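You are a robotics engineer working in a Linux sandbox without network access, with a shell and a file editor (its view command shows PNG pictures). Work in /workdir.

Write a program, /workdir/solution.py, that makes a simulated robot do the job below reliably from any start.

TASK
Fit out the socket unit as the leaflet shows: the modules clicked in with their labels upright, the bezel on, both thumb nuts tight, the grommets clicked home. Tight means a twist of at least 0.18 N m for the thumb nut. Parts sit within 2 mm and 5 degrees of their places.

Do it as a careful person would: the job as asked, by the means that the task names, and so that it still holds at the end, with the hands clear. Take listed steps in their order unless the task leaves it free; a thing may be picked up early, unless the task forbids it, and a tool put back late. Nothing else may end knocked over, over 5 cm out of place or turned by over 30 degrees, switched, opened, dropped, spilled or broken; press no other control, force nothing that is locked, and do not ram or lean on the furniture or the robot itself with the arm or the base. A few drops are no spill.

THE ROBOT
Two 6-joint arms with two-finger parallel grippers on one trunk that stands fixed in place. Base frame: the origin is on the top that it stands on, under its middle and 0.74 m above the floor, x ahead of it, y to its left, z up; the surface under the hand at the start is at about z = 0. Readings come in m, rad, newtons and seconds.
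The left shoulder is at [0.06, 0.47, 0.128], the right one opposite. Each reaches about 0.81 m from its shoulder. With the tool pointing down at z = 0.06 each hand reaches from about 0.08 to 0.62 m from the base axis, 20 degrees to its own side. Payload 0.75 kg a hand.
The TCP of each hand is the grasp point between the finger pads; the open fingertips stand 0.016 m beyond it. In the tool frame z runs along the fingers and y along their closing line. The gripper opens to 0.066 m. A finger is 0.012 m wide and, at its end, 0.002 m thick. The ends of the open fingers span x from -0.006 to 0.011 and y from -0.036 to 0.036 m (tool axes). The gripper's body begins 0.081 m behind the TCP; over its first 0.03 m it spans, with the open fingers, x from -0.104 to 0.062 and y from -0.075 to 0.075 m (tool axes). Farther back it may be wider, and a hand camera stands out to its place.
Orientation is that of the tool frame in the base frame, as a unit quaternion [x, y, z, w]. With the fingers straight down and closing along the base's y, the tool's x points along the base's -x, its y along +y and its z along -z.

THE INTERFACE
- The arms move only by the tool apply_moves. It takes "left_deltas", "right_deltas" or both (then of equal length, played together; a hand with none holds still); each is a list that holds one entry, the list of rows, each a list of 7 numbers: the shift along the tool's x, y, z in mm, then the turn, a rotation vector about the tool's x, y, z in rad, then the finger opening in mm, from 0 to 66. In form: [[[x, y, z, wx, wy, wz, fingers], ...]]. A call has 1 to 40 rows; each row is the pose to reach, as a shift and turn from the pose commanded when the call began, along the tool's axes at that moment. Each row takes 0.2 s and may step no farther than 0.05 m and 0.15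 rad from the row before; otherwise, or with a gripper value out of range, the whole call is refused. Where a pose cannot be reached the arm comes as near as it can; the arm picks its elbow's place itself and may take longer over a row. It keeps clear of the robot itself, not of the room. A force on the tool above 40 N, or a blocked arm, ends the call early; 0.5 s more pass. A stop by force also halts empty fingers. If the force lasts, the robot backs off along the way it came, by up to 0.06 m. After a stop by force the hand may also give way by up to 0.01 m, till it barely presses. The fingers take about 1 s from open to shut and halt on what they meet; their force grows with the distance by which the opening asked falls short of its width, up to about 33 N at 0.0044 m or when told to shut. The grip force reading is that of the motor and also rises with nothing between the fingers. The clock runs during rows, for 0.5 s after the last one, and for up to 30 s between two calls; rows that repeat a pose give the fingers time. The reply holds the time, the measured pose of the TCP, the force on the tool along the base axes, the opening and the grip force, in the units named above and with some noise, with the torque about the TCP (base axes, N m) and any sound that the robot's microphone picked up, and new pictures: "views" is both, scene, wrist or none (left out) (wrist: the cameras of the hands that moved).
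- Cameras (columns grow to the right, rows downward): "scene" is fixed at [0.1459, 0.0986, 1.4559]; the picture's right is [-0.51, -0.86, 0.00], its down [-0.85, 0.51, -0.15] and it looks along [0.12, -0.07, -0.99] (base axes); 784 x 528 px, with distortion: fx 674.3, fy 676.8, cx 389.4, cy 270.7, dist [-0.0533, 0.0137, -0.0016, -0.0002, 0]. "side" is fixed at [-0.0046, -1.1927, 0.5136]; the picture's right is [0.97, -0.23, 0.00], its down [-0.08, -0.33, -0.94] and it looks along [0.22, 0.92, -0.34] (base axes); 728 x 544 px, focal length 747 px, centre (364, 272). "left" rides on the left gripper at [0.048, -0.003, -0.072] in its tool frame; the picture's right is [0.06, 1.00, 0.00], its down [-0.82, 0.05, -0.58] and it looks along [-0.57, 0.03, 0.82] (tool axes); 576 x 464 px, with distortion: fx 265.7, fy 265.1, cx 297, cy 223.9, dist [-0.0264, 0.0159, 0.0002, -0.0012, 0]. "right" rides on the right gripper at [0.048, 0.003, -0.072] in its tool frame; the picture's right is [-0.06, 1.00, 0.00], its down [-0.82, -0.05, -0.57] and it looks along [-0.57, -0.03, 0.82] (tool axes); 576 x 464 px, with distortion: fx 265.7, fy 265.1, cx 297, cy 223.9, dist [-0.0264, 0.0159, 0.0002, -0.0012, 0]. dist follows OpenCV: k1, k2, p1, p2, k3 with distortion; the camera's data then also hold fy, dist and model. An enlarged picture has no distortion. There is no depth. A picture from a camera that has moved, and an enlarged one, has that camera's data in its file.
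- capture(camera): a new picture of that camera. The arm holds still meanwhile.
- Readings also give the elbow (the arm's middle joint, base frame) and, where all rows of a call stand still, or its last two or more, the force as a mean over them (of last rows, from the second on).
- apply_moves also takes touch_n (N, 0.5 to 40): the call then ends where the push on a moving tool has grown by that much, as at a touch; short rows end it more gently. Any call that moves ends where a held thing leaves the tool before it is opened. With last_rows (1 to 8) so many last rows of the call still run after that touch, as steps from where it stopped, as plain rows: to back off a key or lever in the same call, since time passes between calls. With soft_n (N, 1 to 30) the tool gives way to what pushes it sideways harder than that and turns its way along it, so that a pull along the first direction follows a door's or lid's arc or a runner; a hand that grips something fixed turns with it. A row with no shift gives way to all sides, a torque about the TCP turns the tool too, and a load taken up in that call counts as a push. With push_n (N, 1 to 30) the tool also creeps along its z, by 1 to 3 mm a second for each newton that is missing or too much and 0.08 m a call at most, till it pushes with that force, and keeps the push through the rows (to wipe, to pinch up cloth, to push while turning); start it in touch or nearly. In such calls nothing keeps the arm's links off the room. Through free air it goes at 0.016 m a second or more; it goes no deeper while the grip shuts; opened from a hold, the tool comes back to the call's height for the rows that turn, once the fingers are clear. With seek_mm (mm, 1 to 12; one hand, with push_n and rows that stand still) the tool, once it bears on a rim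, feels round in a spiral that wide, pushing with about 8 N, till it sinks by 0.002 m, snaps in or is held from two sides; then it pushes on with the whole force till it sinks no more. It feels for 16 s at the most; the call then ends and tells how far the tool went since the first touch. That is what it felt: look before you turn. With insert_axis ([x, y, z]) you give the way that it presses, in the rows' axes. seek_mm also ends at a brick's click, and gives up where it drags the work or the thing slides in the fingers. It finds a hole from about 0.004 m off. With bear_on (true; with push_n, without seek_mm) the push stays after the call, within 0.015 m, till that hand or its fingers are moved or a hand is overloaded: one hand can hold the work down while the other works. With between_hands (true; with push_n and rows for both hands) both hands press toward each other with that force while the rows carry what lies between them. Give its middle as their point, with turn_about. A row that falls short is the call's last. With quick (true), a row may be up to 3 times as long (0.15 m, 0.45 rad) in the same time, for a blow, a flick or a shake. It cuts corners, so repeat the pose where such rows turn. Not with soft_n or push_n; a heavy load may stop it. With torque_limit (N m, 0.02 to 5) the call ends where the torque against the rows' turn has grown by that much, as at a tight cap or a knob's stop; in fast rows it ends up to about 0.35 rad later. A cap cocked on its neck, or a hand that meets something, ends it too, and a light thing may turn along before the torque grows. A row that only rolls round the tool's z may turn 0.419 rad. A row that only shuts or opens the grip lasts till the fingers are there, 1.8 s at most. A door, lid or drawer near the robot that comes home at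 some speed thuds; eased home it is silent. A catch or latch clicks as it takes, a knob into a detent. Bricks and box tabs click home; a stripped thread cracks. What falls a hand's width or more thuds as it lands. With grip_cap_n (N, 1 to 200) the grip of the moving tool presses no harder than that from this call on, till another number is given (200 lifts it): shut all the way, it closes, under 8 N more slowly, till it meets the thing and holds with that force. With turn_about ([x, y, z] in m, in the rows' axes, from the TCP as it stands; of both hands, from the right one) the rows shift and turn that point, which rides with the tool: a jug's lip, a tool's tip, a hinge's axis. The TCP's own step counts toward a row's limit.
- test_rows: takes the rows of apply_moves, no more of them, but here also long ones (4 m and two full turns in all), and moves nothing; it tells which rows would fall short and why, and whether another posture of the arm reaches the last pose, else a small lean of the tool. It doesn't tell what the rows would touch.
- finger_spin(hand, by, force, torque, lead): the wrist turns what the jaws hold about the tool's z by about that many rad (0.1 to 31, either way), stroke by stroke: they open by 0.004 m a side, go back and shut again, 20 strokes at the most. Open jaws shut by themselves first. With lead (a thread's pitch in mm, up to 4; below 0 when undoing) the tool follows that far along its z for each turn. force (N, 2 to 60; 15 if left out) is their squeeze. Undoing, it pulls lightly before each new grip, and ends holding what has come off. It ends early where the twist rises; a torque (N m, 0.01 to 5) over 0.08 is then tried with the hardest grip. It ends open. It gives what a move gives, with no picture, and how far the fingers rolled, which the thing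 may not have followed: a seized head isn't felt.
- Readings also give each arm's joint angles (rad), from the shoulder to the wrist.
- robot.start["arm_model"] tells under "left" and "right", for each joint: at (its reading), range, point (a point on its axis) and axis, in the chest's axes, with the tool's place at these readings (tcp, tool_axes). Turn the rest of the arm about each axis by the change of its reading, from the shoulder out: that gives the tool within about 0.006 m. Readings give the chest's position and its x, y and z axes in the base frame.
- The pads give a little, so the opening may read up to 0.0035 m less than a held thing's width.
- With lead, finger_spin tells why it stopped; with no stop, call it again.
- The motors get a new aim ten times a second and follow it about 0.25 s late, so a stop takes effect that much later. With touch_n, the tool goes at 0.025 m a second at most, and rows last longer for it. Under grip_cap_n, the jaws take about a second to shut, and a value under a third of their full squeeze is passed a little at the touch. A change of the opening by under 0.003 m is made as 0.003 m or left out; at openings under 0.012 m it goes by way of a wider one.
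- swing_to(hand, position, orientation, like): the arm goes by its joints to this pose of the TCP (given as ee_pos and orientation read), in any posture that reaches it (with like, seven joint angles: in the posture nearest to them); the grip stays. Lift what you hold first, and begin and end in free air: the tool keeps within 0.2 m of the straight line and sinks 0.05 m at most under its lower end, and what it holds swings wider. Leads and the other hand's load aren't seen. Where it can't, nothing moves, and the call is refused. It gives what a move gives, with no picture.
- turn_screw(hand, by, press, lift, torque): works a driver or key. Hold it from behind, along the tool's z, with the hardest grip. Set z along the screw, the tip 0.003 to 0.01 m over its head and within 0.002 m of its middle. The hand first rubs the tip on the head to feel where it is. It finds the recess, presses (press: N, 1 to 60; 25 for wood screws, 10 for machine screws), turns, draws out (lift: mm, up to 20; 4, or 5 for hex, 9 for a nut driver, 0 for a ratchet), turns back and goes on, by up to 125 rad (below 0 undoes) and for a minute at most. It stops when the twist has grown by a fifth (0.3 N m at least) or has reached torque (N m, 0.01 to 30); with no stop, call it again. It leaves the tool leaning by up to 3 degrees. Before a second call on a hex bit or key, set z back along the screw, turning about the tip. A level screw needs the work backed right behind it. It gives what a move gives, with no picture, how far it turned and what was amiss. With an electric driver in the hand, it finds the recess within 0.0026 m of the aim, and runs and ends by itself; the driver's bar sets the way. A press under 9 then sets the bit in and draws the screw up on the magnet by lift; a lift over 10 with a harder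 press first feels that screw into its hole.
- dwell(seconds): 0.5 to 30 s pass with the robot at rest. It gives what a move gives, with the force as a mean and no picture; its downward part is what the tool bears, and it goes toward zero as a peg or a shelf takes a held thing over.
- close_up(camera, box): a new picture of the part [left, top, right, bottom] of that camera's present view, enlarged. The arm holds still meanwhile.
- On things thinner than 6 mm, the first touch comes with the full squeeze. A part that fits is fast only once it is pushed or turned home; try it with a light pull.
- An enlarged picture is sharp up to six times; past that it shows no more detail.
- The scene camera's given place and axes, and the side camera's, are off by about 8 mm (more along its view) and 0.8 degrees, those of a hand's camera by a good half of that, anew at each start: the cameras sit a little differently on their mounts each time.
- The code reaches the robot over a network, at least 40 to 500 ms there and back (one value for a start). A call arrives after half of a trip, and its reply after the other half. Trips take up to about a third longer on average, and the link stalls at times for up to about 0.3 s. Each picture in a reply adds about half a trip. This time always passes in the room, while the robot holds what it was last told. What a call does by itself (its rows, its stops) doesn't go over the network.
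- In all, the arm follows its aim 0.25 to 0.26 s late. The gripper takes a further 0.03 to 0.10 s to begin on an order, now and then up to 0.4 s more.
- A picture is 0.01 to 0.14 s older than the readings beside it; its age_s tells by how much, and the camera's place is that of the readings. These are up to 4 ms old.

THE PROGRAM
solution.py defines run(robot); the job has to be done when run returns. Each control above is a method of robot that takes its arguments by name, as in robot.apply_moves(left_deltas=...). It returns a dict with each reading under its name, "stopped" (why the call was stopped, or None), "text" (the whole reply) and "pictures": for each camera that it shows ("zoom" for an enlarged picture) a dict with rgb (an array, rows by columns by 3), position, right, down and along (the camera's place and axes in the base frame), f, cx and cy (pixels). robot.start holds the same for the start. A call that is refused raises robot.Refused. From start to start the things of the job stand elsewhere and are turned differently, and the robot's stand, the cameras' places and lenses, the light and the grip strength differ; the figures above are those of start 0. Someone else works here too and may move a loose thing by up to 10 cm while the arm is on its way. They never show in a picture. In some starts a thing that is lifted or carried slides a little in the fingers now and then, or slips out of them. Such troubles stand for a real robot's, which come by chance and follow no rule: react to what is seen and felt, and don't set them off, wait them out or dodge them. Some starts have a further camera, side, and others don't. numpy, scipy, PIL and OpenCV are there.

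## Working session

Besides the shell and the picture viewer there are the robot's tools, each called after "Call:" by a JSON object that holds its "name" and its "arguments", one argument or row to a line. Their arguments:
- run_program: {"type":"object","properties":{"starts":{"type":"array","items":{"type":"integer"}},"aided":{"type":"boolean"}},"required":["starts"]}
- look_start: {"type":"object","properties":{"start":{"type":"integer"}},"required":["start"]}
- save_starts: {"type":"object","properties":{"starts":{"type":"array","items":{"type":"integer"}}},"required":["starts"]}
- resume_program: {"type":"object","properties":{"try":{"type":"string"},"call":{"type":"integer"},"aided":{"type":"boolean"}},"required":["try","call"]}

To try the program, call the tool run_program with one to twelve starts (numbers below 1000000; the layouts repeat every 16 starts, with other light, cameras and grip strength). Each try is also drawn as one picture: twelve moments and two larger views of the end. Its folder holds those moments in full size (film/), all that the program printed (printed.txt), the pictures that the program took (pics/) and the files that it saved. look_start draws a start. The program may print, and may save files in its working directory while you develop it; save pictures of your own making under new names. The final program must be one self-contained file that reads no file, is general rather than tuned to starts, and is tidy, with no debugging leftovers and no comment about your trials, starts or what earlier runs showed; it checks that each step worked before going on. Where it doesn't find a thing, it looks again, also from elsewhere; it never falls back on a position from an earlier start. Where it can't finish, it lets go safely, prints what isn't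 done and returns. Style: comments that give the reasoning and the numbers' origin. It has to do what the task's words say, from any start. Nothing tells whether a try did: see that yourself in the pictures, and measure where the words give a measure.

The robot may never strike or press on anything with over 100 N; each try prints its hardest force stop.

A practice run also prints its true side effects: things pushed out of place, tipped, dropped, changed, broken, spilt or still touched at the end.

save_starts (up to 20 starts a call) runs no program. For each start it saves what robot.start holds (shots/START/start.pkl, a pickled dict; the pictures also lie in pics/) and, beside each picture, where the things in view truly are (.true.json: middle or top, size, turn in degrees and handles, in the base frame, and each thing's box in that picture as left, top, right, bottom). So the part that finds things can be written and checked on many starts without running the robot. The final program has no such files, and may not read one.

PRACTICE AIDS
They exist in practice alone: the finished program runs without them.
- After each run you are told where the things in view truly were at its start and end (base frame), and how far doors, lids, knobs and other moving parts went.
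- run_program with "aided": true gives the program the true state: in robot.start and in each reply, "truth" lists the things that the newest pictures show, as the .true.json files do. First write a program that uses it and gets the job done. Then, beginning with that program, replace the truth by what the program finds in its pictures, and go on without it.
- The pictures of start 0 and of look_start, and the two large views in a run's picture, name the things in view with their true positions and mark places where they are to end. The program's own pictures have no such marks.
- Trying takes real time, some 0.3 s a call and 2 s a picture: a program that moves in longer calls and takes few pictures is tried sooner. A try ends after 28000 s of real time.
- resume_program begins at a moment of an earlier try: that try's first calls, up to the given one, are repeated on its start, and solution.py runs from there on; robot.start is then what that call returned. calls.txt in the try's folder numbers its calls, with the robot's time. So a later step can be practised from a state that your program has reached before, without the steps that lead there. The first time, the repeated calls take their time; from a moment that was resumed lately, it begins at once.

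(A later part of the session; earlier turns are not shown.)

```bash
cd /workdir; cat src/e_parts.py src/g_bench.py
```

```text
# ---------------------------------------------------------------- the parts (as measured, in mm)

HOUSING_TOP, CAP, MODULE_HEIGHT = 45 * MM, 9 * MM, 39 * MM
BIG_BAYS = [(x, 23.5) for x in (-46, 0, 46)]
SMALL_BAYS = [(23 * (k - 2.5), -23.5) for k in range(6)]
STUDS = [(-100, -32), (100, -32)]
CABLE_HOLES = [(-100, 26), (100, 26)]


class Grasp:
    """The tool's pose in a part's frame, and the width between the fingers.

    The fingers close along the part's y turned by yaw (or, endwise, along its z), lean about that
    line, and have the middle of their tips at the anchor. Flipped, the hand is turned half round.
    """

    def __init__(self, anchor, width, yaw, lean, flip, endwise=False):
        self.width, self.lean, self.endwise = width * MM, lean, endwise; self.yaw, self.flip = yaw, flip
        self.pose = (shift(np.multiply(anchor, MM)) @ turn(Z * yaw * DEG) @ turn(X * endwise * np.pi / 2)
                     @ turn(Y * lean * DEG) @ DOWN @ turn(Z * flip * np.pi) @ shift(-TIPS))


def grasps_round(widths, depth, height):
    """Grasps from all round a part; widths gives, for each yaw, its width at the top and at the foot."""
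    grasps = []
    for yaw, (top, foot) in widths.items():
        for lean, flip in itertools.product((0, 12, 22, 32, 48, 57, 62, 90, 122, 150, 180), (0, 1)):
            # The lower corner of a leaning fingertip, 6 mm from its middle, keeps to the depth.
            z = -depth + 6 * np.sin(lean * DEG) if lean < 40 else -min(depth - 1, height / 2)
            anchor, width = ((0, 0, z), top) if lean < 110 else ((0, 0, min(8 - height, -height / 3)), foot)
            grasps += [Grasp(anchor, width, yaw, side * lean, flip) for side in (1, -1)[:1 + (0 < lean < 180)]]
    return grasps


class Kind:
    """A shape with its telling colour, the ways it can rest on the table and the ways to hold it.

    rests are poses over the table's origin, upright first. After a turn about its z by the
    period (degrees) its outline is the same, and after one by each of `same` the whole part is.
    entry is how far above its seat it first meets its bay, hole or stud, perch how far above it
    it then comes to rest by its weight, and pushes are the ways to set the fingertips on or round it.
    """

    def __init__(self, shape, colour, tips=(), period=360, same=(0,), grasps=(), lift=0.0,
                 entry=0.0, perch=0.0, pushes=()):
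        self.shape, self.colour, self.period, self.grasps = shape, colour, period, list(grasps)
        self.entry, self.perch, self.pushes = entry * MM, perch * MM, pushes
        self.same = [turn(Z * angle * DEG) for angle in same]
        self.rests = []
        for vector in ((0, 0, 0), *tips):
            R = turn(np.multiply(vector, DEG))
            x, y, _ = carry(R, shape.middle)
            self.rests.append(shift(-x, -y, lift - carry(R, shape.corners)[:, 2].min()) @ R)

    def rested(self, T):
        """The nearest pose in which it would truly rest on the table."""
        rest = max(self.rests, key=lambda rest: rest[2, :3] @ T[2, :3])
        M = T[:3, :3] @ rest[:3, :3].T
        x, y, _ = carry(T, self.shape.middle)
        return shift(x, y, 0) @ turn(Z * np.arctan2(M[1, 0] - M[0, 1], M[0, 0] + M[1, 1])) @ rest

    def headings(self, rest, step):
        """That rest at all headings that look different."""
        span = self.period if abs(rest[2, 2]) > 0.9 else 360
        return [turn(Z * angle * DEG) @ rest for angle in np.arange(0, span, step)]


def housing_shape():
    """Its origin is the middle of its top, and y points to the row of big bays."""
    box = slab(250, 124, -45, 0)
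    edges = edges_of(box)
    for place in CABLE_HOLES:
        edges += rim(drum(24.5, 0, -0.7, *place, sides=16))
    for place in BIG_BAYS + SMALL_BAYS:
        edges += rim(slab(42.5 if place in BIG_BAYS else 19.5, 41.5, 0, -0.7, *place))
    ends = np.array([(x, y, 0) for x in (-119, -80, 80, 119) for y in (-54, -18, 2, 54)]) * MM
    holes = np.array([(x, y + 4 * k, 0) for x, y in CABLE_HOLES + SMALL_BAYS for k in (-1, 0, 1)]) * MM
    studs = [drum(6, 0, 20, *place, sides=8) for place in STUDS]
    shape = Shape([box, *studs], edges, [("grey", ends), ("dark", holes)], step=5 * MM)
    shape.solids[0] = planes_of(slab(250, 124, -45, -2))        # so as not to hide the bevelled mouths
    return shape


def pushes_on(opening, yaws):
    return [Grasp((0, 0, 0), opening, yaw, 0, flip) for yaw in yaws for flip in (0, 1)]


def module_kind(width, colour, pushes, marks=(), face=(), same=(0,)):
    """A cap on a body that is 3.3 mm narrower; the origin is the middle of the face."""
    cap, body = slab(width, 44.8, -8.9, 0), slab(width - 3.3, 41.5, -39, -8.9)
    paint = [("dark" if face else colour, skin(cap, 5 * MM)), ("dark", skin(body, 9 * MM)), *face]
    shape = Shape([cap, body], edges_of(cap) + edges_of(body)[4:] + list(marks), paint)
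    grasps = grasps_round({0: (44.8, 41.5), 90: (width, width - 3.3)}, 8, 39)
    if width < 30:      # where its sides are hemmed in, a lying one can be fetched out by its face and foot
        grasps += [Grasp((0, 0, -19.5), 39, 0, side * lean, flip, endwise=True)
                   for side in (-1, 1) for lean in (0, 45, 60, 75, 90, 105, 120, 135, 180) for flip in (0, 1)]
    # Lying on a side, it rests on the cap's edge and the body's foot, 3 degrees from level.
    return Kind(shape, colour, [(0, 87, 0), (87, 0, 0), (180, 0, 0)], 180, same, grasps,
                entry=30, perch=11, pushes=pushes)


def nut_kind():
    body, top = drum(28, -12.2, -1.5), drum(26.2, -14, 0)
    shape = Shape([np.vstack([body, top])], edges_of(body) + rim(top) + rim(drum(6.4, 0, 0, sides=10)),
                  [("brass", skin(body, 5 * MM) * (1, 1, 1.1) + Z * 1.7 * MM)])
    return Kind(shape, "brass", [(0, 90, 0)], 1, range(0, 360, 30),
                grasps_round({0: (28, 28)}, 10, 14), entry=11, perch=6, pushes=pushes_on(38, range(0, 180, 30)))


def grommet_kind():
    flange, top, stem = drum(33.9, -8.2, -1.3), drum(32.2, -1, 0), drum(23.3, -28, -8.2)
    edges = edges_of(flange) + rim(top) + rim(drum(15.5, 0, 0, sides=12)) + rim(drum(23.3, 0, -27))
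    shape = Shape([np.vstack([flange, top[24:]]), stem], edges,
                  [("dark", np.vstack([skin(drum(33.9, -8.2, 0), 6 * MM), skin(stem, 8 * MM)]))])
    # It lies at 75 degrees; laid down at 88, which takes a smaller turn from upside down, it tips there.
    return Kind(shape, "dark", [(0, 75, 0), (0, 88, 0), (180, 0, 0)], 1, range(0, 360, 30),
                grasps_round({0: (33.9, 23.3)}, 8, 28), entry=20, perch=1, pushes=pushes_on(20, range(0, 180, 30)))


def bezel_kind():
    rails = ([slab(260, 21, -8, 0, 0, side * 57.5) for side in (-1, 1)]
             + [slab(60.5, 136, -8, 0, side * 99.75, 0) for side in (-1, 1)])
    edges = edges_of(slab(260, 136, -8, 0)) + edges_of(slab(139, 93.8, -8, 0))
    for hole, stud in zip(CABLE_HOLES, STUDS):
        edges += rim(drum(24.9, 0, 0, *hole, sides=16)) + rim(drum(7, 0, 0, *stud, sides=8))
    # The mirror images of the cable holes are solid, which tells its two ends apart.
    spots = [(x, y, 0) for x in (-121, -80, -40, 0, 40, 80, 121) for y in (-57, 57)]
    spots += [(x + k, -22, 0) for x, _ in CABLE_HOLES for k in (-7, 0, 7)]
    shape = Shape(rails, edges, [("light", np.array(spots) * MM)], step=5 * MM)
    # Only the long rails (21 mm) can be held. Its rest is 14 mm high, and its lowest millimetre is bevelled.
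    grasps = [Grasp((x, side * 57.5, -7.3 + 6 * np.sin(abs(lean) * DEG)), 21, 0, lean, flip)
              for x in (0, -20, 20) for side in (-1, 1) for lean in (0, -12, 12, -22, 22, -32, 32) for flip in (0, 1)]
    return Kind(shape, "light", grasps=grasps, lift=15 * MM, entry=19, pushes=pushes_on(WIDE / MM, range(0, 180, 30)))


def leaflet_shape():
    """A 420 x 297 mm sheet that leans back on a stand; the origin is under the middle of its lower edge."""
    lean = shift(0, 0, LEAFLET_FOOT) @ turn(X * LEAFLET_SLOPE)
    sheet = carry(lean, slab(420, 297, -2, 0, 0, 148.5))
    border = carry(lean, np.array([(x, y, 0) for x in np.linspace(-206, 206, 9) for y in (4, 293)]) * MM)
    shape = Shape([np.vstack([sheet, sheet * (1, 1, 0)])], rim(sheet), [("light", border)], step=8 * MM)
    shape.prisms = [carry(lean, slab(420, 15, -60, 0, 0, y)) for y in range(7, 300, 15)]     # a ramp in steps
    return shape


def carton_shape():
    box = slab(260, 200, -106, 0)
    return Shape([box], edges_of(box) + rim(slab(260, 50, 0, 0))[::2], [("card", skin(box, 40 * MM))], step=8 * MM)


LEAFLET_FOOT, LEAFLET_SLOPE = 8 * MM, 60 * DEG
HOUSING, BEZEL = Kind(housing_shape(), "grey"), bezel_kind()
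NUT, GROMMET = nut_kind(), grommet_kind()
LEAFLET, CARTON = Kind(leaflet_shape(), "light"), Kind(carton_shape(), "card", period=180)
REST = Kind(Shape([slab(14, 152, -14, 0, x) for x in (-80, 80)] + [slab(172, 14, -14, 0)],
                  rim(slab(172, 150, 0, 0))), "card")
MAINS = module_kind(45.3, "light", pushes_on(20, range(0, 180, 30)), rim(drum(38, 0, 0)), same=(0, 180))
# The fingers pass the switch's rocker, which mustn't be pressed, by 4 mm on either side.
SWITCH = module_kind(45.3, "red", pushes_on(37.5, [90]), rim(slab(29.5, 21.4, 0, 0, 0, -5.2)),
                     [("red", np.array([(x, y, 0) for x in (-10, -3, 3, 10) for y in (-12, -8, -3, 2)]) * MM)])
SWITCH.period = 360
LABELLED = {"green": "charging", "orange": "laptop", "purple": "video",
            "blue": "blue network", "yellow": "yellow network", "pink": "audio"}


class Thing:
    """One thing of the job: where it is known to be, and where it belongs in the housing's frame."""

    def __init__(self, name, kind, place=None, top=0.0):
        self.name, self.kind, self.shape, self.place = name, kind, kind.shape, place
        self.seat = None if place is None else shift(*np.multiply(place, MM), top)
        self.pose = None            # None while it has to be looked for
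        self.lift = None            # once it has been put into its place: how far it stands over its seat
        self.clicked = self.fitted = False
        self.watched = False        # whether the scene camera has seen it where it is
        self.read = False           # whether its face has told which way round it is
        self.tried = collections.Counter()      # for an arm and a grasp, what their failures add to their cost

    def solids(self):
        return placed(self.pose, self.shape.solids)

    def middle(self):
        return carry(self.pose, self.shape.middle)

    def around(self, margin, pose=None):
        """Points that enclose it with a margin, for an enlarged picture."""
        corners = carry(self.pose if pose is None else pose, self.shape.corners)
        return np.vstack([corners + step for step in cube(0, margin)])


def parts_list():
    """The parts in the order of the leaflet's steps; every label is to be on the side of the big bays."""
    return ([Thing("first mains module", MAINS, BIG_BAYS[0], CAP),
             Thing("second mains module", MAINS, BIG_BAYS[1], CAP),
             Thing("switch module", SWITCH, BIG_BAYS[2], CAP)]
            + [Thing(name + " module", module_kind(22.3, colour, pushes_on(28, [0])), bay, CAP)
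               for (colour, name), bay in zip(LABELLED.items(), SMALL_BAYS)]
            + [Thing("bezel", BEZEL, (0, 0), 9 * MM)]
            + [Thing(name + " thumb nut", NUT, stud, 23 * MM) for name, stud in zip(("first", "second"), STUDS)]
            + [Thing(name + " grommet", GROMMET, hole, 17 * MM)
               for name, hole in zip(("first", "second"), CABLE_HOLES)])


# ---------------------------------------------------------------- finding things

TABLE = np.stack(np.meshgrid(np.arange(-0.1, 0.68, 0.004), np.arange(-0.68, 0.68, 0.004), [0.014],
                             indexing="ij"), axis=-1)[:, :, 0]
SURE = 0.6          # a search's score is above 0.7 on the thing itself, and below 0.5 on others


def likely_places(view, kind, others):
    """Places on the table that stand out by the kind's colour, the likeliest first."""
    colours = sample(view.rgb, view.project(TABLE))
    share, wood = (colour_map(colours, name) * (view.margin(TABLE) > 0) for name in (kind.colour, "wood"))
    response = (cv2.blur(share, (5, 5)) - cv2.blur(share, (21, 21))) * np.minimum(2 * cv2.blur(wood, (25, 25)), 1)
    places = []
    for _ in range(60):
        row, column = np.unravel_index(response.argmax(), response.shape)
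        if response[row, column] < 0.08 or len(places) == 5:
            break
        if view.clear(TABLE[row, column][None], [*view.blockers, *others], -5 * MM)[0]:
            places.append(TABLE[row, column])
        cv2.circle(response, (int(column), int(row)), 8, 0, -1)
    return places


def fit_near(view, thing, poses, radius, others):
    """The best fit of a thing near one of these poses on the table: its score and its pose."""
    shape = thing.shape
    size = norm(shape.corners - shape.middle).max()
    scale, alone = np.clip(60 / size, 600, 1800), size < 0.05
    others = [planes for planes in others if view.hides(planes, carry(poses[0], shape.middle), size + radius)]
    found = [T for _, T in search(view, shape, poses, radius, others, scale, alone)[:3]]
    # Edges that lie close together can be mixed up, so narrower rounds from other distances follow.
    starts = [(T, 2) for T in found] + [(shift(depth * MM * view.pose[:3, 2]) @ T, 1)
                                        for T in found[:1] for depth in (0, -3, 3)]
    best = (0.0, poses[0])
    for k, (T, width) in enumerate(starts):
        if k >= len(found) and not 0.35 < best[0] < 0.75:
            break
        # It rests on the table, so only a camera's errors make it seem tilted or at another height.
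        # From afar, the size of a small thing tells next to nothing about its height.
        tilt, rise = 0.2 if alone else 0.6, 0.2 if alone and view.depth(T[:3, 3]) > 0.6 else 3
        T = refine([view], shape, T, doubt([5, 5, rise], [tilt, tilt, 5]), thing.kind.rested(T), others,
                   widths=np.geomspace(width, 0.2, 5) * MM).pose
        best = max([best, *search(view, shape, [T], 0.0, others, scale, alone)], key=lambda result: result[0])
    return best


def swivelled(thing, pose, angles):
    """A pose turned by each of some angles (degrees) about the upright through the thing's middle."""
    middle = carry(pose, thing.shape.middle)
    return [shift(middle) @ turn(Z * a * DEG) @ shift(-middle) @ pose for a in angles]


def fit_anywhere(view, thing, middle, radius, others=()):
    """A large thing, looked for at all headings within a radius of a point."""
    poses = [shift(*middle, 0) @ T for T in thing.kind.headings(thing.kind.rests[0], 5)]
    poses = [T for T in poses if view.shows(thing.shape, T, thing.shape.points).sum() > 0.3 * len(thing.shape.points)]
    found = search(view, thing.shape, poses, radius, scale=300) if poses else []
    return max((fit_near(view, thing, swivelled(thing, T, (0, -3, 3)), 0.025, others) for _, T in found[:4]),
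               key=lambda result: result[0], default=(0.0, None))


class Bench:
    """What is known of the table, and the moves and looks that keep it up to date."""

    def __init__(self, robot):
        self.robot = robot
        self.scene = Camera(robot, "scene")
        self.arms = [Arm(robot, "left"), Arm(robot, "right")]
        self.housing = Thing("housing", HOUSING)
        self.parts = parts_list()
        self.bezel = next(part for part in self.parts if part.kind is BEZEL)
        self.scenery = []

    def loose(self):
        """The things that lie on the table by themselves."""
        held = [arm.load for arm in self.arms]
        return [self.housing] + [part for part in self.parts if part.lift is None and part not in held]

    def known(self, but=None):
        return [thing for thing in self.loose() + self.scenery if thing.pose is not None and thing is not but]

    def solids(self, but=None):
        return [planes for thing in self.known(but) for planes in thing.solids()]

    def assembly(self, but=None):
        """The shape of the housing with all that has been put into it."""
        shape = HOUSING.shape
        for part in self.parts:
            if part.lift is not None and part is not but:
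                shape = shape.joined(part.shape, raised(part.seat, part.lift), painted=part is self.bezel)
        return shape

    def relief(self, but=None):
        prisms = [carry(thing.pose, prism) for thing in self.known(but) for prism in thing.shape.prisms]
        # Walls may stand at the table's ends, so the hands stay near the span of the shoulders and the parts.
        ys = [thing.middle()[1] for thing in self.loose() if thing.pose is not None]
        return Relief(STAND + prisms, max([0.55] + [y + 0.1 for y in ys]), min([-0.55] + [y - 0.1 for y in ys]))

    # ------------------------------------------------------------ travel

    def travel(self, arm, T):
        """Take the tool to T by the lowest of several ways that clears everything, load included."""
        for other in self.arms:
            if other is not arm:
                self.park(other)
        self.route(arm, arm.joints(T))

    def route(self, arm, goal):
        if arm.adrift:
            arm.swing(arm.q)
        relief = self.relief()
        points, ranks = hand_points(round(max(arm.opening, arm.asked) / MM))
        if arm.load:
            load = carry(arm.hold, np.vstack([outline(prism, 12 * MM) for prism in arm.load.shape.prisms]))
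            points, ranks = np.vstack([points, load]), np.r_[ranks, np.full(len(load), 2)]

        def lifted(q, height):
            T = raised(arm.chain.pose(q + arm.offsets), height)
            for _ in range(12):         # higher up the reach is shorter, so draw in till it is enough
                if reachable(arm, arm.joints(T)):
                    return arm.joints(T)
                T[:2, 3] += (hub[:2, 3] - T[:2, 3]) * 0.15
            return q

        hub = shift(0.3, 0.5 * arm.chain.shoulder[1], 0.22) @ DOWN
        ways = [[]] + [[lifted(arm.q, h), lifted(goal, h)] for h in (0.03, 0.06, 0.1, 0.16)]
        # A turn of the wrist that sweeps too near something is made over the middle of the arm's own side.
        ways += [[way[0], *(np.r_[arm.joints(hub)[:5], q[5]] for q in way), way[1]] for way in ways[2:]]
        best = None
        for way in ways:
            stops = [arm.q, *way, goal]
            legs = [way_between(a, b) for a, b in zip(stops, stops[1:])]
            path = np.vstack(legs)
            poses = arm.chain.pose(np.stack([(np.vstack([arm.q, path[:-1]]) + path) / 2, path], axis=1) + arm.offsets)
            # Near its ends and straight above them a way may be tight; between, it has to keep wide margins.
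            ends = np.minimum(norm(path - arm.q), norm(path - goal)) < 0.12
            if way:
                ends[:len(legs[0])] = ends[-len(legs[-1]):] = True
            spare = min(relief.spare(poses[chosen].reshape(-1, 4, 4), points, margins).min(initial=1)
                        for chosen, margins in ((ends, 0), (~ends, ranks + 1)))
            if best is None or spare > best[0]:
                best = (spare, path)
            if spare > 0.008:
                break
        if best[0] < -0.02:
            raise Mishap(f"the {arm.name} arm has no clear way")
        arm.follow(best[1])

    def parking(self, arm):
        """High over its own base, an arm hides nothing and is out of the other one's way."""
        return arm.joints(shift(0.21, 0.96 * arm.chain.shoulder[1], 0.33) @ DOWN)

    def park(self, arm):
        if norm(arm.q - self.parking(arm)) > 0.2:
            self.route(arm, self.parking(arm))

    # ------------------------------------------------------------ looking

    def overview(self, points=None):
        view = self.scene.look(points)
        view.blockers = [planes for arm in self.arms for planes in arm.shadow()]
        return view

    def spot(self, thing, wide, look):
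        """Look for a thing in a wide view, and check the likeliest places in enlarged ones."""
        others, kind = self.solids(thing), thing.kind
        thing.read = False
        if kind in (HOUSING, BEZEL):
            score, pose = fit_anywhere(wide, thing, (0.28, 0.0), 0.38)
            if score > 0.5:
                score, pose = fit_near(look(thing.around(0.02, pose)), thing, [pose], 0.01, others)
            thing.pose = pose if score > SURE else None
            return
        for place in likely_places(wide, kind, others + list(map(planes_of, STAND))):
            view = look(cube(place, 0.045))
            poses = [shift(*place[:2], 0) @ T for rest in kind.rests for T in kind.headings(rest, 10)]
            score, pose = fit_near(view, thing, poses, 0.028, others)
            if score > SURE:
                thing.pose = pose
                return

    def find(self):
        """Look for all things whose places aren't known: from above, then with the hands' cameras."""
        def missing():
            # Large things come first and dark ones last, when the modules' dark bodies are accounted for.
            return sorted((t for t in self.loose() if t.pose is None),
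                          key=lambda t: (t.kind not in (HOUSING, BEZEL), t.kind.colour == "dark"))

        if missing():
            for arm in self.arms:
                self.park(arm)
            wide = self.overview()
            for thing in missing():
                self.spot(thing, wide, self.overview)
                thing.watched = thing.pose is not None
        for arm in self.arms:
            for bearing, reach in itertools.product((0, 45, 90), (0.22, 0.4)):
                if missing() and not arm.load:
                    way = turn(-Z * np.sign(arm.chain.shoulder[1]) * bearing * DEG)
                    self.travel(arm, shift(arm.chain.shoulder * (1, 1, 0)) @ way @ shift(reach, 0, 0.22)
                                @ turn(Y * 0.3) @ DOWN)
                    wide = arm.look()
                    for thing in missing():
                        self.spot(thing, wide, arm.look)

    def undisturbed(self):
        """Whether all that the scene camera can see is still in its place; what isn't counts as lost."""
        wide = self.overview()
        for thing in self.loose():
            if thing.pose is None or not thing.watched:
                continue
            shape, others = thing.shape, self.solids(thing)
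            around = carry(thing.pose, (shape.points - shape.middle) * 1.3 + shape.middle)
            if wide.open_to(around).mean() < 0.9:
                continue
            if fit_near(wide, thing, [thing.pose], 0.012, others)[0] < SURE:
                view = self.overview(thing.around(0.02))
                if fit_near(view, thing, swivelled(thing, thing.pose, (0, -5, 5)), 0.012, others)[0] < SURE - 0.1:
                    thing.pose = None
        return all(thing.pose is not None for thing in self.loose() if thing.watched)

    # ------------------------------------------------------------ getting ready

    def survey(self):
        """Find the housing and what stands round the work, calibrate on the housing, find the parts."""
        for arm in self.arms:
            arm.swing(self.parking(arm))
        wide = self.overview()
        self.spot(self.housing, wide, self.overview)
        if self.housing.pose is None:
            raise Mishap("the housing wasn't found")
        self.map_scenery(wide)
        self.calibrate()
        # The scene camera's error is what makes the housing seem to be elsewhere.
        view = self.overview(self.housing.around(0.04))
        lever = np.eye(6)
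        lever[:3, 3:] = np.cross(np.eye(3), self.housing.pose[:3, 3] - view.pose[:3, 3]).T
        _, pose = fit_near(view, self.housing, swivelled(self.housing, self.housing.pose, (0, -2, 2)), 0.04, ())
        seen = refine([view], HOUSING.shape, pose, lever @ doubt([8, 8, 12], [0.6] * 3) @ lever.T, self.housing.pose)
        self.scene.fix = self.housing.pose @ inv(seen.pose)
        self.map_scenery(self.overview())
        self.housing.watched = True
        self.find()
        if self.bezel.pose is not None:
            self.scenery.append(Thing("bezel rest", REST))
            self.scenery[-1].pose = level(self.bezel.pose, 14 * MM)

    def map_scenery(self, wide):
        """The leaflet and the two cartons along the table's far side."""
        self.scenery = []
        for kind, middle in ((LEAFLET, (0.62, 0.0)), (CARTON, (0.62, 0.4)), (CARTON, (0.62, -0.4))):
            thing = Thing("scenery", kind)
            score, thing.pose = fit_anywhere(wide, thing, middle, 0.25)
            self.scenery += [thing] if score > 0.45 else []

    def calibrate(self):
        """The hands truly lie up to 7 degrees from where they are read; the housing serves as a gauge."""
        sightings = {arm: [] for arm in self.arms}
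        shape, housing = HOUSING.shape, level(self.housing.pose, HOUSING_TOP)

        def sight(arm, view, sure):
            fit = sight_housing(view, shape, housing, sure)
            fit.pose = inv(view.pose) @ fit.pose
            return [(view, fit)] if fit.support > 0.45 else []

        for arm in self.arms:
            for q in viewpoints(arm, housing, self.relief(), 9):
                sure = len(sightings[arm]) > 1
                with contextlib.suppress(Mishap):       # a picture from near there does as well
                    self.travel(arm, arm.chain.pose(q + arm.offsets))
                sightings[arm] += sight(arm, arm.look(carry(housing, shape.corners * 1.1) if sure else None), sure)
                if sightings[arm]:
                    housing, _ = solve_calibration(sightings, housing)
            self.park(arm)
        # The first pictures were read with poor knowledge, so all are read again, and odd ones left out.
        for arm in self.arms:
            views, sightings[arm] = [view for view, _ in sightings[arm]], []
            for view in views:
                view.pose = arm.chain.pose(view.q + arm.offsets) @ arm.mount
                view.blockers = placed(view.pose @ inv(arm.mount), map(planes_of, finger_prisms(arm.opening)))
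                sightings[arm] += sight(arm, view, True)
        housing, misses = solve_calibration(sightings, housing)
        sightings = {arm: [s for s, miss in zip(sightings[arm], misses[arm]) if miss < 2.5] for arm in self.arms}
        self.housing.pose, misses = solve_calibration(sightings, housing)
        self.misses = misses
```

```bash
cd /workdir; cat src/i_do.py src/j_run.py
```

```text
# ---------------------------------------------------------------- handling the parts

def read_face(view, part):
    """Turn an upright module's pose the way its face shows, for its outline doesn't tell."""
    def darkest(x, y, z):
        """The darker tones in a square of 7 mm round a point of the face."""
        grid = np.array([(x + dx, y + dy, z) for dx in np.arange(-3.5, 4, 0.5) for dy in np.arange(-3.5, 4, 0.5)])
        return np.percentile(sample(view.tones(), view.project(carry(part.pose, grid * MM))).max(axis=-1), 12)

    if part.kind is MAINS:
        # The pin holes lie 10 mm from the middle, 4 mm down in the recess, and belong along x.
        right, wrong = ((darkest(x, y, -4) + darkest(-x, -y, -4)) / 2 for x, y in ((10, 0), (0, 10)))
        angle = np.pi / 2
    elif part.kind.colour in LABELLED:
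        # The port lies about 7 mm from the middle, and the label farther out on the other side.
        right, wrong, angle = darkest(0, -7, 0), darkest(0, 7, 0), np.pi
    else:
        right, wrong, angle = 0, 1, 0
    P('   face', part.name, float(right), float(wrong))
    if wrong < right:
        part.pose = part.pose @ turn(Z * angle)
    part.read = abs(right - wrong) > 0.2


class Handler(Bench):
    """Takes parts up and sets them down."""

    def measure(self, arm, thing):
        """A close look with a hand's camera; the scene camera may have been 15 mm off."""
        view = arm.look(thing.around(0.015))
        kind, others, rested = thing.kind, self.solids(thing), thing.kind.rested(thing.pose)
        score, pose = fit_near(view, thing, swivelled(thing, rested, range(-8, 9, 4)), 0.02, others)
        # From afar, one way of lying can be taken for another.
        poses = [shift(*thing.middle()[:2], 0) @ T for rest in kind.rests if rest[2, :3] @ rested[2, :3] < 0.99
                 for T in kind.headings(rest, 10)]
        if score < 0.8 and poses:
            score, pose = max((score + 0.05, pose), fit_near(view, thing, poses, 0.02, others), key=lambda fit: fit[0])
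        if score < SURE - 0.05:
            thing.pose = None
            raise Mishap(f"the {thing.name} isn't where it was")
        thing.pose = pose
        if pose[2, 2] > 0.9:
            read_face(view, thing)

    def take(self, part):
        for _ in range(4):
            arm, grasp, way = Plan(self, part).taking()
            before, opening = part.kind.rested(part.pose), min(grasp.width + GAPE, WIDE)
            part.tried[arm, grasp] += 0.7
            arm.asked = opening
            self.travel(arm, raised(part.pose @ way, HOVER))
            if not self.undisturbed():
                part.tried.clear()
                raise Mishap("something has been moved")
            self.measure(arm, part)
            tool, ideal = part.pose @ way, part.kind.rested(part.pose) @ way
            planned, now = awkwardness(arm, self.relief(but=part), np.array([before @ way, ideal]), opening)
            if norm(gap(before, part.pose)[3:]) < 0.2 and now < planned + REGRASP and arm.allows(ideal, opening):
                break
            part.tried[arm, grasp] -= 0.6
        else:
            raise Mishap(f"the {part.name} can't be taken")
        arm.line(raised(tool, 0.6 * HOVER))
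        arm.line(tool)
        arm.settle(tool, 1.2 * MM)
        arm.grip(0)
        arm.load, arm.grasp, arm.hold = part, grasp, inv(grasp.pose)
        part.pose = ideal @ arm.hold
        P('   grip', arm.opening, grasp.width)
        if not arm.holds():
            raise Mishap(f"the fingers missed the {part.name}")
        arm.line(raised(tool, HOVER))
        self.inspect(arm)
        return arm

    def inspect(self, arm, view=None):
        """How the part lies in the fingers: the pads set it square, but it can slide and swivel on them."""
        part = arm.load
        view = view or arm.look(part.around(0.01, arm.pose @ arm.hold))
        pads = arm.pose @ shift(TIPS - Z * 4 * MM)
        starts = [pads @ shift(0, 0, slide * MM) @ turn(Y * swivel * DEG) @ inv(pads) @ arm.pose @ arm.hold
                  for slide, swivel in ((3, 0), (-3, 0), (0, 10), (0, -10), (0, 22), (0, -22))]
        fit = track(view, part.shape, arm.pose @ arm.hold, doubt([3, 1.5, 3], [0.7, 5, 0.7], arm.pose), (), starts)
        if fit.support < 0.3:
            raise Mishap(f"the {part.name} doesn't lie in the fingers as it should")
        arm.hold = inv(arm.pose) @ fit.pose

    def release(self, arm, gape):
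        arm.load.pose, arm.load = arm.pose @ arm.hold, None
        arm.grip(arm.grasp.width + gape)

    def set_down(self, arm, spot):
        part = arm.load
        self.travel(arm, raised(spot, HOVER) @ inv(arm.hold))
        self.inspect(arm)
        tool = spot @ inv(arm.hold)
        arm.line(raised(tool, 8 * MM))
        arm.settle(raised(tool, 8 * MM), 1.5 * MM)
        # The height is right to a millimetre, and aimed 3 mm deeper, the soft arm presses with about 10 N.
        arm.line(raised(tool, -3 * MM), step=6 * MM, free=False)
        P('   set down', gap(tool, arm.pose) * 1000, arm.force)
        self.release(arm, GAPE)
        part.pose = part.kind.rested(part.pose)
        arm.line(raised(tool, HOVER))


def roll_range(arm, relief):
    """The angles between which the wrist can roll from where it is, with the hand's body clear."""
    angles = np.arange(-2.8, 2.85, 0.1)
    points, ranks = hand_points(round(arm.asked / MM))
    poses = arm.chain.pose(np.array([(*arm.q[:5], angle) for angle in angles]) + arm.offsets)
    blocked = angles[relief.spare(poses, points[ranks == 3], -1) < 0]
    return (max([-2.8, *(blocked[blocked < arm.q[5] - 0.2] + 0.1)]),
            min([2.8, *(blocked[blocked > arm.q[5] + 0.2] - 0.1)]))


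def twist_tight(arm, limit):
    """Turn a held nut on in small steps; tells whether it got tight, or else still runs free.

    On a free nut it reads up to 0.1 N m, from the wrist's friction and noise, so 0.32 is asked
    of it where 0.18 is needed. A seated nut's twist grows by 0.03 N m a step.
    """
    twists = [0.0]
    while arm.aim[5] < limit and np.mean(twists[-2:]) > 0.02 * min(len(twists) - 3, 6) - 0.03 and len(twists) < 25:
        arm.roll(arm.aim[5] + 0.04)
        twists.append(arm.twist)
        if np.mean(twists[-2:]) > 0.32:
            P('   twists', np.array(twists))
            return True
    P('   twists', np.array(twists))
    return False


class Fitter(Handler):
    """Fits the parts one by one."""

    def measure_housing(self, arm):
        view, housing, others = arm.look(), self.housing, ()
        if arm.load:
            self.inspect(arm, view)
            others = placed(arm.pose @ arm.hold, arm.load.shape.solids)
        score, pose = fit_near(view, housing, swivelled(housing, housing.pose, (0, -2, 2)), 0.012, others)
        if score < SURE - 0.15:
            housing.pose = None
            raise Mishap("the housing isn't where it was")
        housing.pose = pose

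    def sight(self, arm):
        """One picture shows both the part in the fingers and the housing round its place."""
        housing, part = self.housing, arm.load
        place = (housing.pose @ part.seat)[:3, 3]
        view = arm.look(np.vstack([cube(place, 0.04), part.around(0.005, arm.pose @ arm.hold)]))
        self.inspect(arm, view)
        fit = track(view, housing.shape, housing.pose, doubt([1.2] * 3, [0.3] * 3),
                    placed(arm.pose @ arm.hold, part.shape.solids),
                    [shift(2.5 * MM * side * axis) @ housing.pose for axis in (X, Y, Z) for side in (-1, 1)])
        if fit.support < 0.35:
            raise Mishap("the housing isn't where it was")
        housing.pose = fit.pose

    def line_up(self, arm, same):
        """Bring the part to 3 mm over its hole; gives the tool's pose for any height over the seat."""
        seat, entry = arm.load.seat @ same, arm.load.kind.entry

        def tool(lift):
            return self.housing.pose @ raised(seat, lift) @ inv(arm.hold)

        self.travel(arm, tool(entry + 35 * MM))
        self.measure_housing(arm)
        # At 13 mm it is still above the caps next to it, between which it has 2 mm of room.
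        for lift, within in ((entry + 13 * MM, 1.5 * MM), (entry + 3 * MM, 0.7 * MM)):
            for _ in range(3):
                arm.line(tool(lift))
                arm.settle(tool(lift), within)
                self.sight(arm)
                if arm.miss(tool(lift)) < within + 1 * MM:
                    break
            P('   lined', lift, arm.settle(tool(lift), within))
        return tool

    def lower(self, arm, tool, lift):
        """Aim the tool at that height; gives the height that it has truly reached."""
        arm.line(tool(lift), step=5 * MM, free=False)
        P('   lower', lift, gap(tool(0), arm.pose) * 1000, arm.force)
        return gap(tool(0), arm.pose)[2]

    def lodge(self, part, lift):
        part.lift = lift
        self.housing.shape = self.assembly()

    def plug_in(self, arm, same):
        """Bring a part into its bay or hole, or onto its studs, as far as it goes with no force."""
        part = arm.load
        entry, clicks = part.kind.entry, arm.clicks
        tool = self.line_up(arm, same)
        # A nut's bore has 0.2 mm of room and next to no lead-in, so it always has to be felt for.
        lift = self.lower(arm, tool, entry + 1 * MM if part.kind is NUT else entry - 8 * MM)
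        if lift > entry - 3 * MM:
            arm.seek()
            offset = gap(tool(0), arm.pose)[:3]
            lift, self.housing.pose = offset[2], shift(offset * (0.5, 0.5, 0)) @ self.housing.pose
            P('   seek', offset * 1000, arm.force, sound(arm.reply))
        if lift > entry - 3 * MM or not arm.holds():
            raise Mishap(f"the {part.name} met the rim of its place")
        # The fingertips stay above the caps; a part that clicks comes to rest at 11 to 14 mm anyway.
        tips = carry(tool(0), np.vstack(finger_prisms(arm.opening)))[:, 2].min() - self.housing.pose[2, 3]
        deepest = CAP - tips if part.kind is BEZEL else max(CAP + 2 * MM - tips, 11 * MM)
        if lift > deepest + 1 * MM:
            self.lower(arm, tool, deepest)
        # A part that has caught on something swivels or slides in the fingers while the hand goes on.
        self.inspect(arm)
        corners = carry(inv(self.housing.pose @ part.seat @ same) @ arm.pose @ arm.hold, part.shape.corners)
        P('   in', (corners - part.shape.corners)[:, 2].max() * 1000)
        if (corners - part.shape.corners)[:, 2].max() > entry - 2 * MM:
            raise Mishap(f"the {part.name} has caught on its way in")
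        self.release(arm, 8 * MM)
        part.seat = part.seat @ same
        self.lodge(part, part.kind.perch)
        arm.line(raised(arm.pose, 35 * MM))
        part.clicked = arm.clicks > clicks

    def proud(self, arm, part):
        """Look how far a part that has been put in stands over its seat."""
        seat = self.housing.pose @ part.seat
        view = arm.look(part.around(0.02, seat))
        others = placed(self.housing.pose, self.assembly(but=part).solids)
        fits = [refine([view], part.shape, raised(seat, lift * MM), doubt([0.7, 0.7, 3], [1, 1, 1]), None, others,
                       np.array([1.5, 0.8, 0.4, 0.2]) * MM) for lift in (0, 5, 11)]
        P('   proud', np.array([(f.support, gap(seat, f.pose)[2] * 1000) for f in fits]).ravel())
        self.lodge(part, gap(seat, max(fits, key=lambda fit: fit.support).pose)[2])
        return part.lift

    def approach(self, part):
        """Bring the upright fingers of the arm with the easier reach over a part that has been put in.

        Gives that arm, and its tool's pose for any height of the fingertips over the seated part's top.
        """
        pushes, relief = part.kind.pushes, self.relief()
        tools = self.housing.pose @ raised(part.seat, part.lift + 8 * MM) @ np.array([push.pose for push in pushes])
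        costs = [awkwardness(arm, relief, tools, pushes[0].width) + 0.5 * norm(arm.pose[:3, 3] - tools[0, :3, 3])
                 + 0.1 * np.abs(arm.joints(tools)[:, 5] - arm.q[5])
                 + 10 * max(norm((tools[0, :3, 3] - arm.chain.shoulder)[:2]) - 0.45, 0) for arm in self.arms]
        if np.min(costs) == np.inf:
            raise Mishap(f"the {part.name} is out of reach")
        a, k = np.unravel_index(np.argmin(costs), np.shape(costs))
        arm = self.arms[a]

        def tool(lift):
            return self.housing.pose @ raised(part.seat, lift) @ pushes[k].pose

        arm.asked = pushes[k].width
        self.travel(arm, tool(70 * MM))
        self.measure_housing(arm)
        self.proud(arm, part)
        return arm, tool

    def confirm(self, arm, tool, part, felt):
        """A part counts as fitted when it was felt to be so, and is then seen to be down."""
        arm.line(tool(70 * MM))
        self.lodge(part, 0.0 if felt else part.lift)
        self.measure_housing(arm)
        # The camera reads heights up to 2.5 mm high, where the bevels' edges mislead it.
        part.fitted = self.proud(arm, part) < 3.5 * MM and felt
        if part.fitted:
            self.lodge(part, 0.0)

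    def press(self, part):
        """Click a part home. The click comes at 18 to 35 N as read; one more push after it seats the part fully."""
        arm, tool = self.approach(part)
        clicks, firm = arm.clicks, False
        arm.line(tool(part.lift + 5 * MM))
        arm.settle(tool(part.lift + 5 * MM), 1 * MM)
        with contextlib.suppress(Mishap):
            self.lower(arm, tool, part.lift - 3 * MM)
            for force in range(13, 40, 3):
                firm, part.clicked = force > 24, part.clicked or arm.clicks > clicks
                arm.bear(tool(gap(tool(0), arm.pose)[2]), force)
                P('   press', arm.name, force, gap(tool(0), arm.pose) * 1000, arm.force, sound(arm.reply))
                if part.clicked or arm.force[2] > 34.5:
                    break
        part.clicked |= arm.clicks > clicks
        height = gap(tool(0), arm.pose)[2]
        if part.clicked and height < 3 * MM:
            arm.line(tool(70 * MM))
            self.lodge(part, 0.0)
            part.fitted = True
        else:
            self.confirm(arm, tool, part, part.clicked or (firm and height < 2 * MM))

    def tighten(self, part):
        """Run a nut down its six turns in fast strokes of the wrist, then tighten it in small steps."""
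        arm, tool = self.approach(part)
        work = tool(-9 * MM) @ shift(TIPS * X)      # 5 mm above the bezel, the wrist's axis on the stud
        arm.line(work)
        arm.settle(work, 1 * MM)
        low, high = roll_range(arm, self.relief())
        # Aimed at the middle of their friction, the other joints let the nut lead the hand.
        rest = arm.joints(work) - arm.play(arm.q)[0]
        tight, seated, turned = False, True, 0.0
        while not tight and turned < 10 * 2 * np.pi:
            arm.send([np.r_[rest[:5], arm.aim[5]]])
            arm.roll(low)
            # A fast stroke stops late, so there the fingers hold lightly and slip before the thread can strip.
            arm.grip(0, grip_cap_n=200 if seated else 9)
            if arm.opening < 22 * MM:
                raise Mishap(f"the fingers missed the {part.name}")
            if seated:
                tight, seated = twist_tight(arm, high), False
            else:
                with contextlib.suppress(Mishap):
                    arm.roll(high, torque_limit=0.08)
                seated = bool(arm.reply["stopped"]) or arm.twist > 0.12
            turned += max(arm.q[5] - low, 1)
            P('   stroke', gap(work, arm.pose)[:3] * 1000, arm.force, arm.opening, arm.twist, arm.q[5], low, high, sound(arm.reply))
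            arm.grip(part.kind.pushes[0].width, grip_cap_n=200)
        arm.roll(arm.joints(work)[5])
        self.confirm(arm, tool, part, tight)

    def check_bezel(self, part):
        """Once it is on both studs, they guide it past the caps, and it drops the last 7 mm by itself."""
        self.confirm(*self.approach(part), part, True)

    def advance(self, part):
        """The next step for this part, from where it now is."""
        self.find()
        arm = next((arm for arm in self.arms if arm.load is part), None)
        for thing in (self.housing, part):
            if thing.pose is None:
                raise Mishap(f"the {thing.name} wasn't found")
        if part.lift is not None:
            return {NUT: self.tighten, BEZEL: self.check_bezel}.get(part.kind, self.press)(part)
        arm = arm or self.take(part)
        same, spot = Plan(self, part).bringing(arm)
        P(part.name, arm.name, arm.grasp.yaw, arm.grasp.lean, arm.grasp.flip, None if spot is None else spot[:3, 3])
        if spot is None:
            self.plug_in(arm, same)
        else:
            self.set_down(arm, spot)

    def recover(self):
        """After a mishap: feel what the hands still hold, and lift them clear."""
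        for arm in self.arms:
            with contextlib.suppress(Mishap, self.robot.Refused):
                if arm.load:
                    arm.grip(0)
                    if not arm.holds():
                        arm.load.pose, arm.load = None, None
                if not arm.load and arm.asked == 0:
                    arm.grip(arm.opening + GAPE, grip_cap_n=200)
            with contextlib.suppress(Mishap, self.robot.Refused):
                if arm.pose[2, 3] < 0.13:
                    arm.line(raised(arm.pose, 45 * MM))

    def fit(self, part):
        for _ in range(10):
            try:
                self.advance(part)
            except (Mishap, self.robot.Refused) as mishap:
                print(f"Trying anew: {mishap}.")
                self.recover()
            if part.fitted:
                break

    def leave(self):
        """Put down what the hands still hold, and take them clear of the work."""
        for arm in self.arms:
            with contextlib.suppress(Mishap, self.robot.Refused):
                if arm.load:
                    self.set_down(arm, arm.load.pose)
            with contextlib.suppress(Mishap, self.robot.Refused):
                self.park(arm)


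def run(robot):
    fitter = Fitter(robot)
    try:
        fitter.survey()
        # The leaflet's steps build on each other, so none is begun unless those before it are done.
        for part in fitter.parts:
            fitter.fit(part)
            if not part.fitted:
                break
    except (Mishap, robot.Refused) as mishap:
        print(f"Giving up: {mishap}.")
    fitter.leave()
    left = [part.name for part in fitter.parts if not part.fitted]
    print("Not done: " + ", ".join(left) + "." if left else "The socket unit is fitted out.")
```

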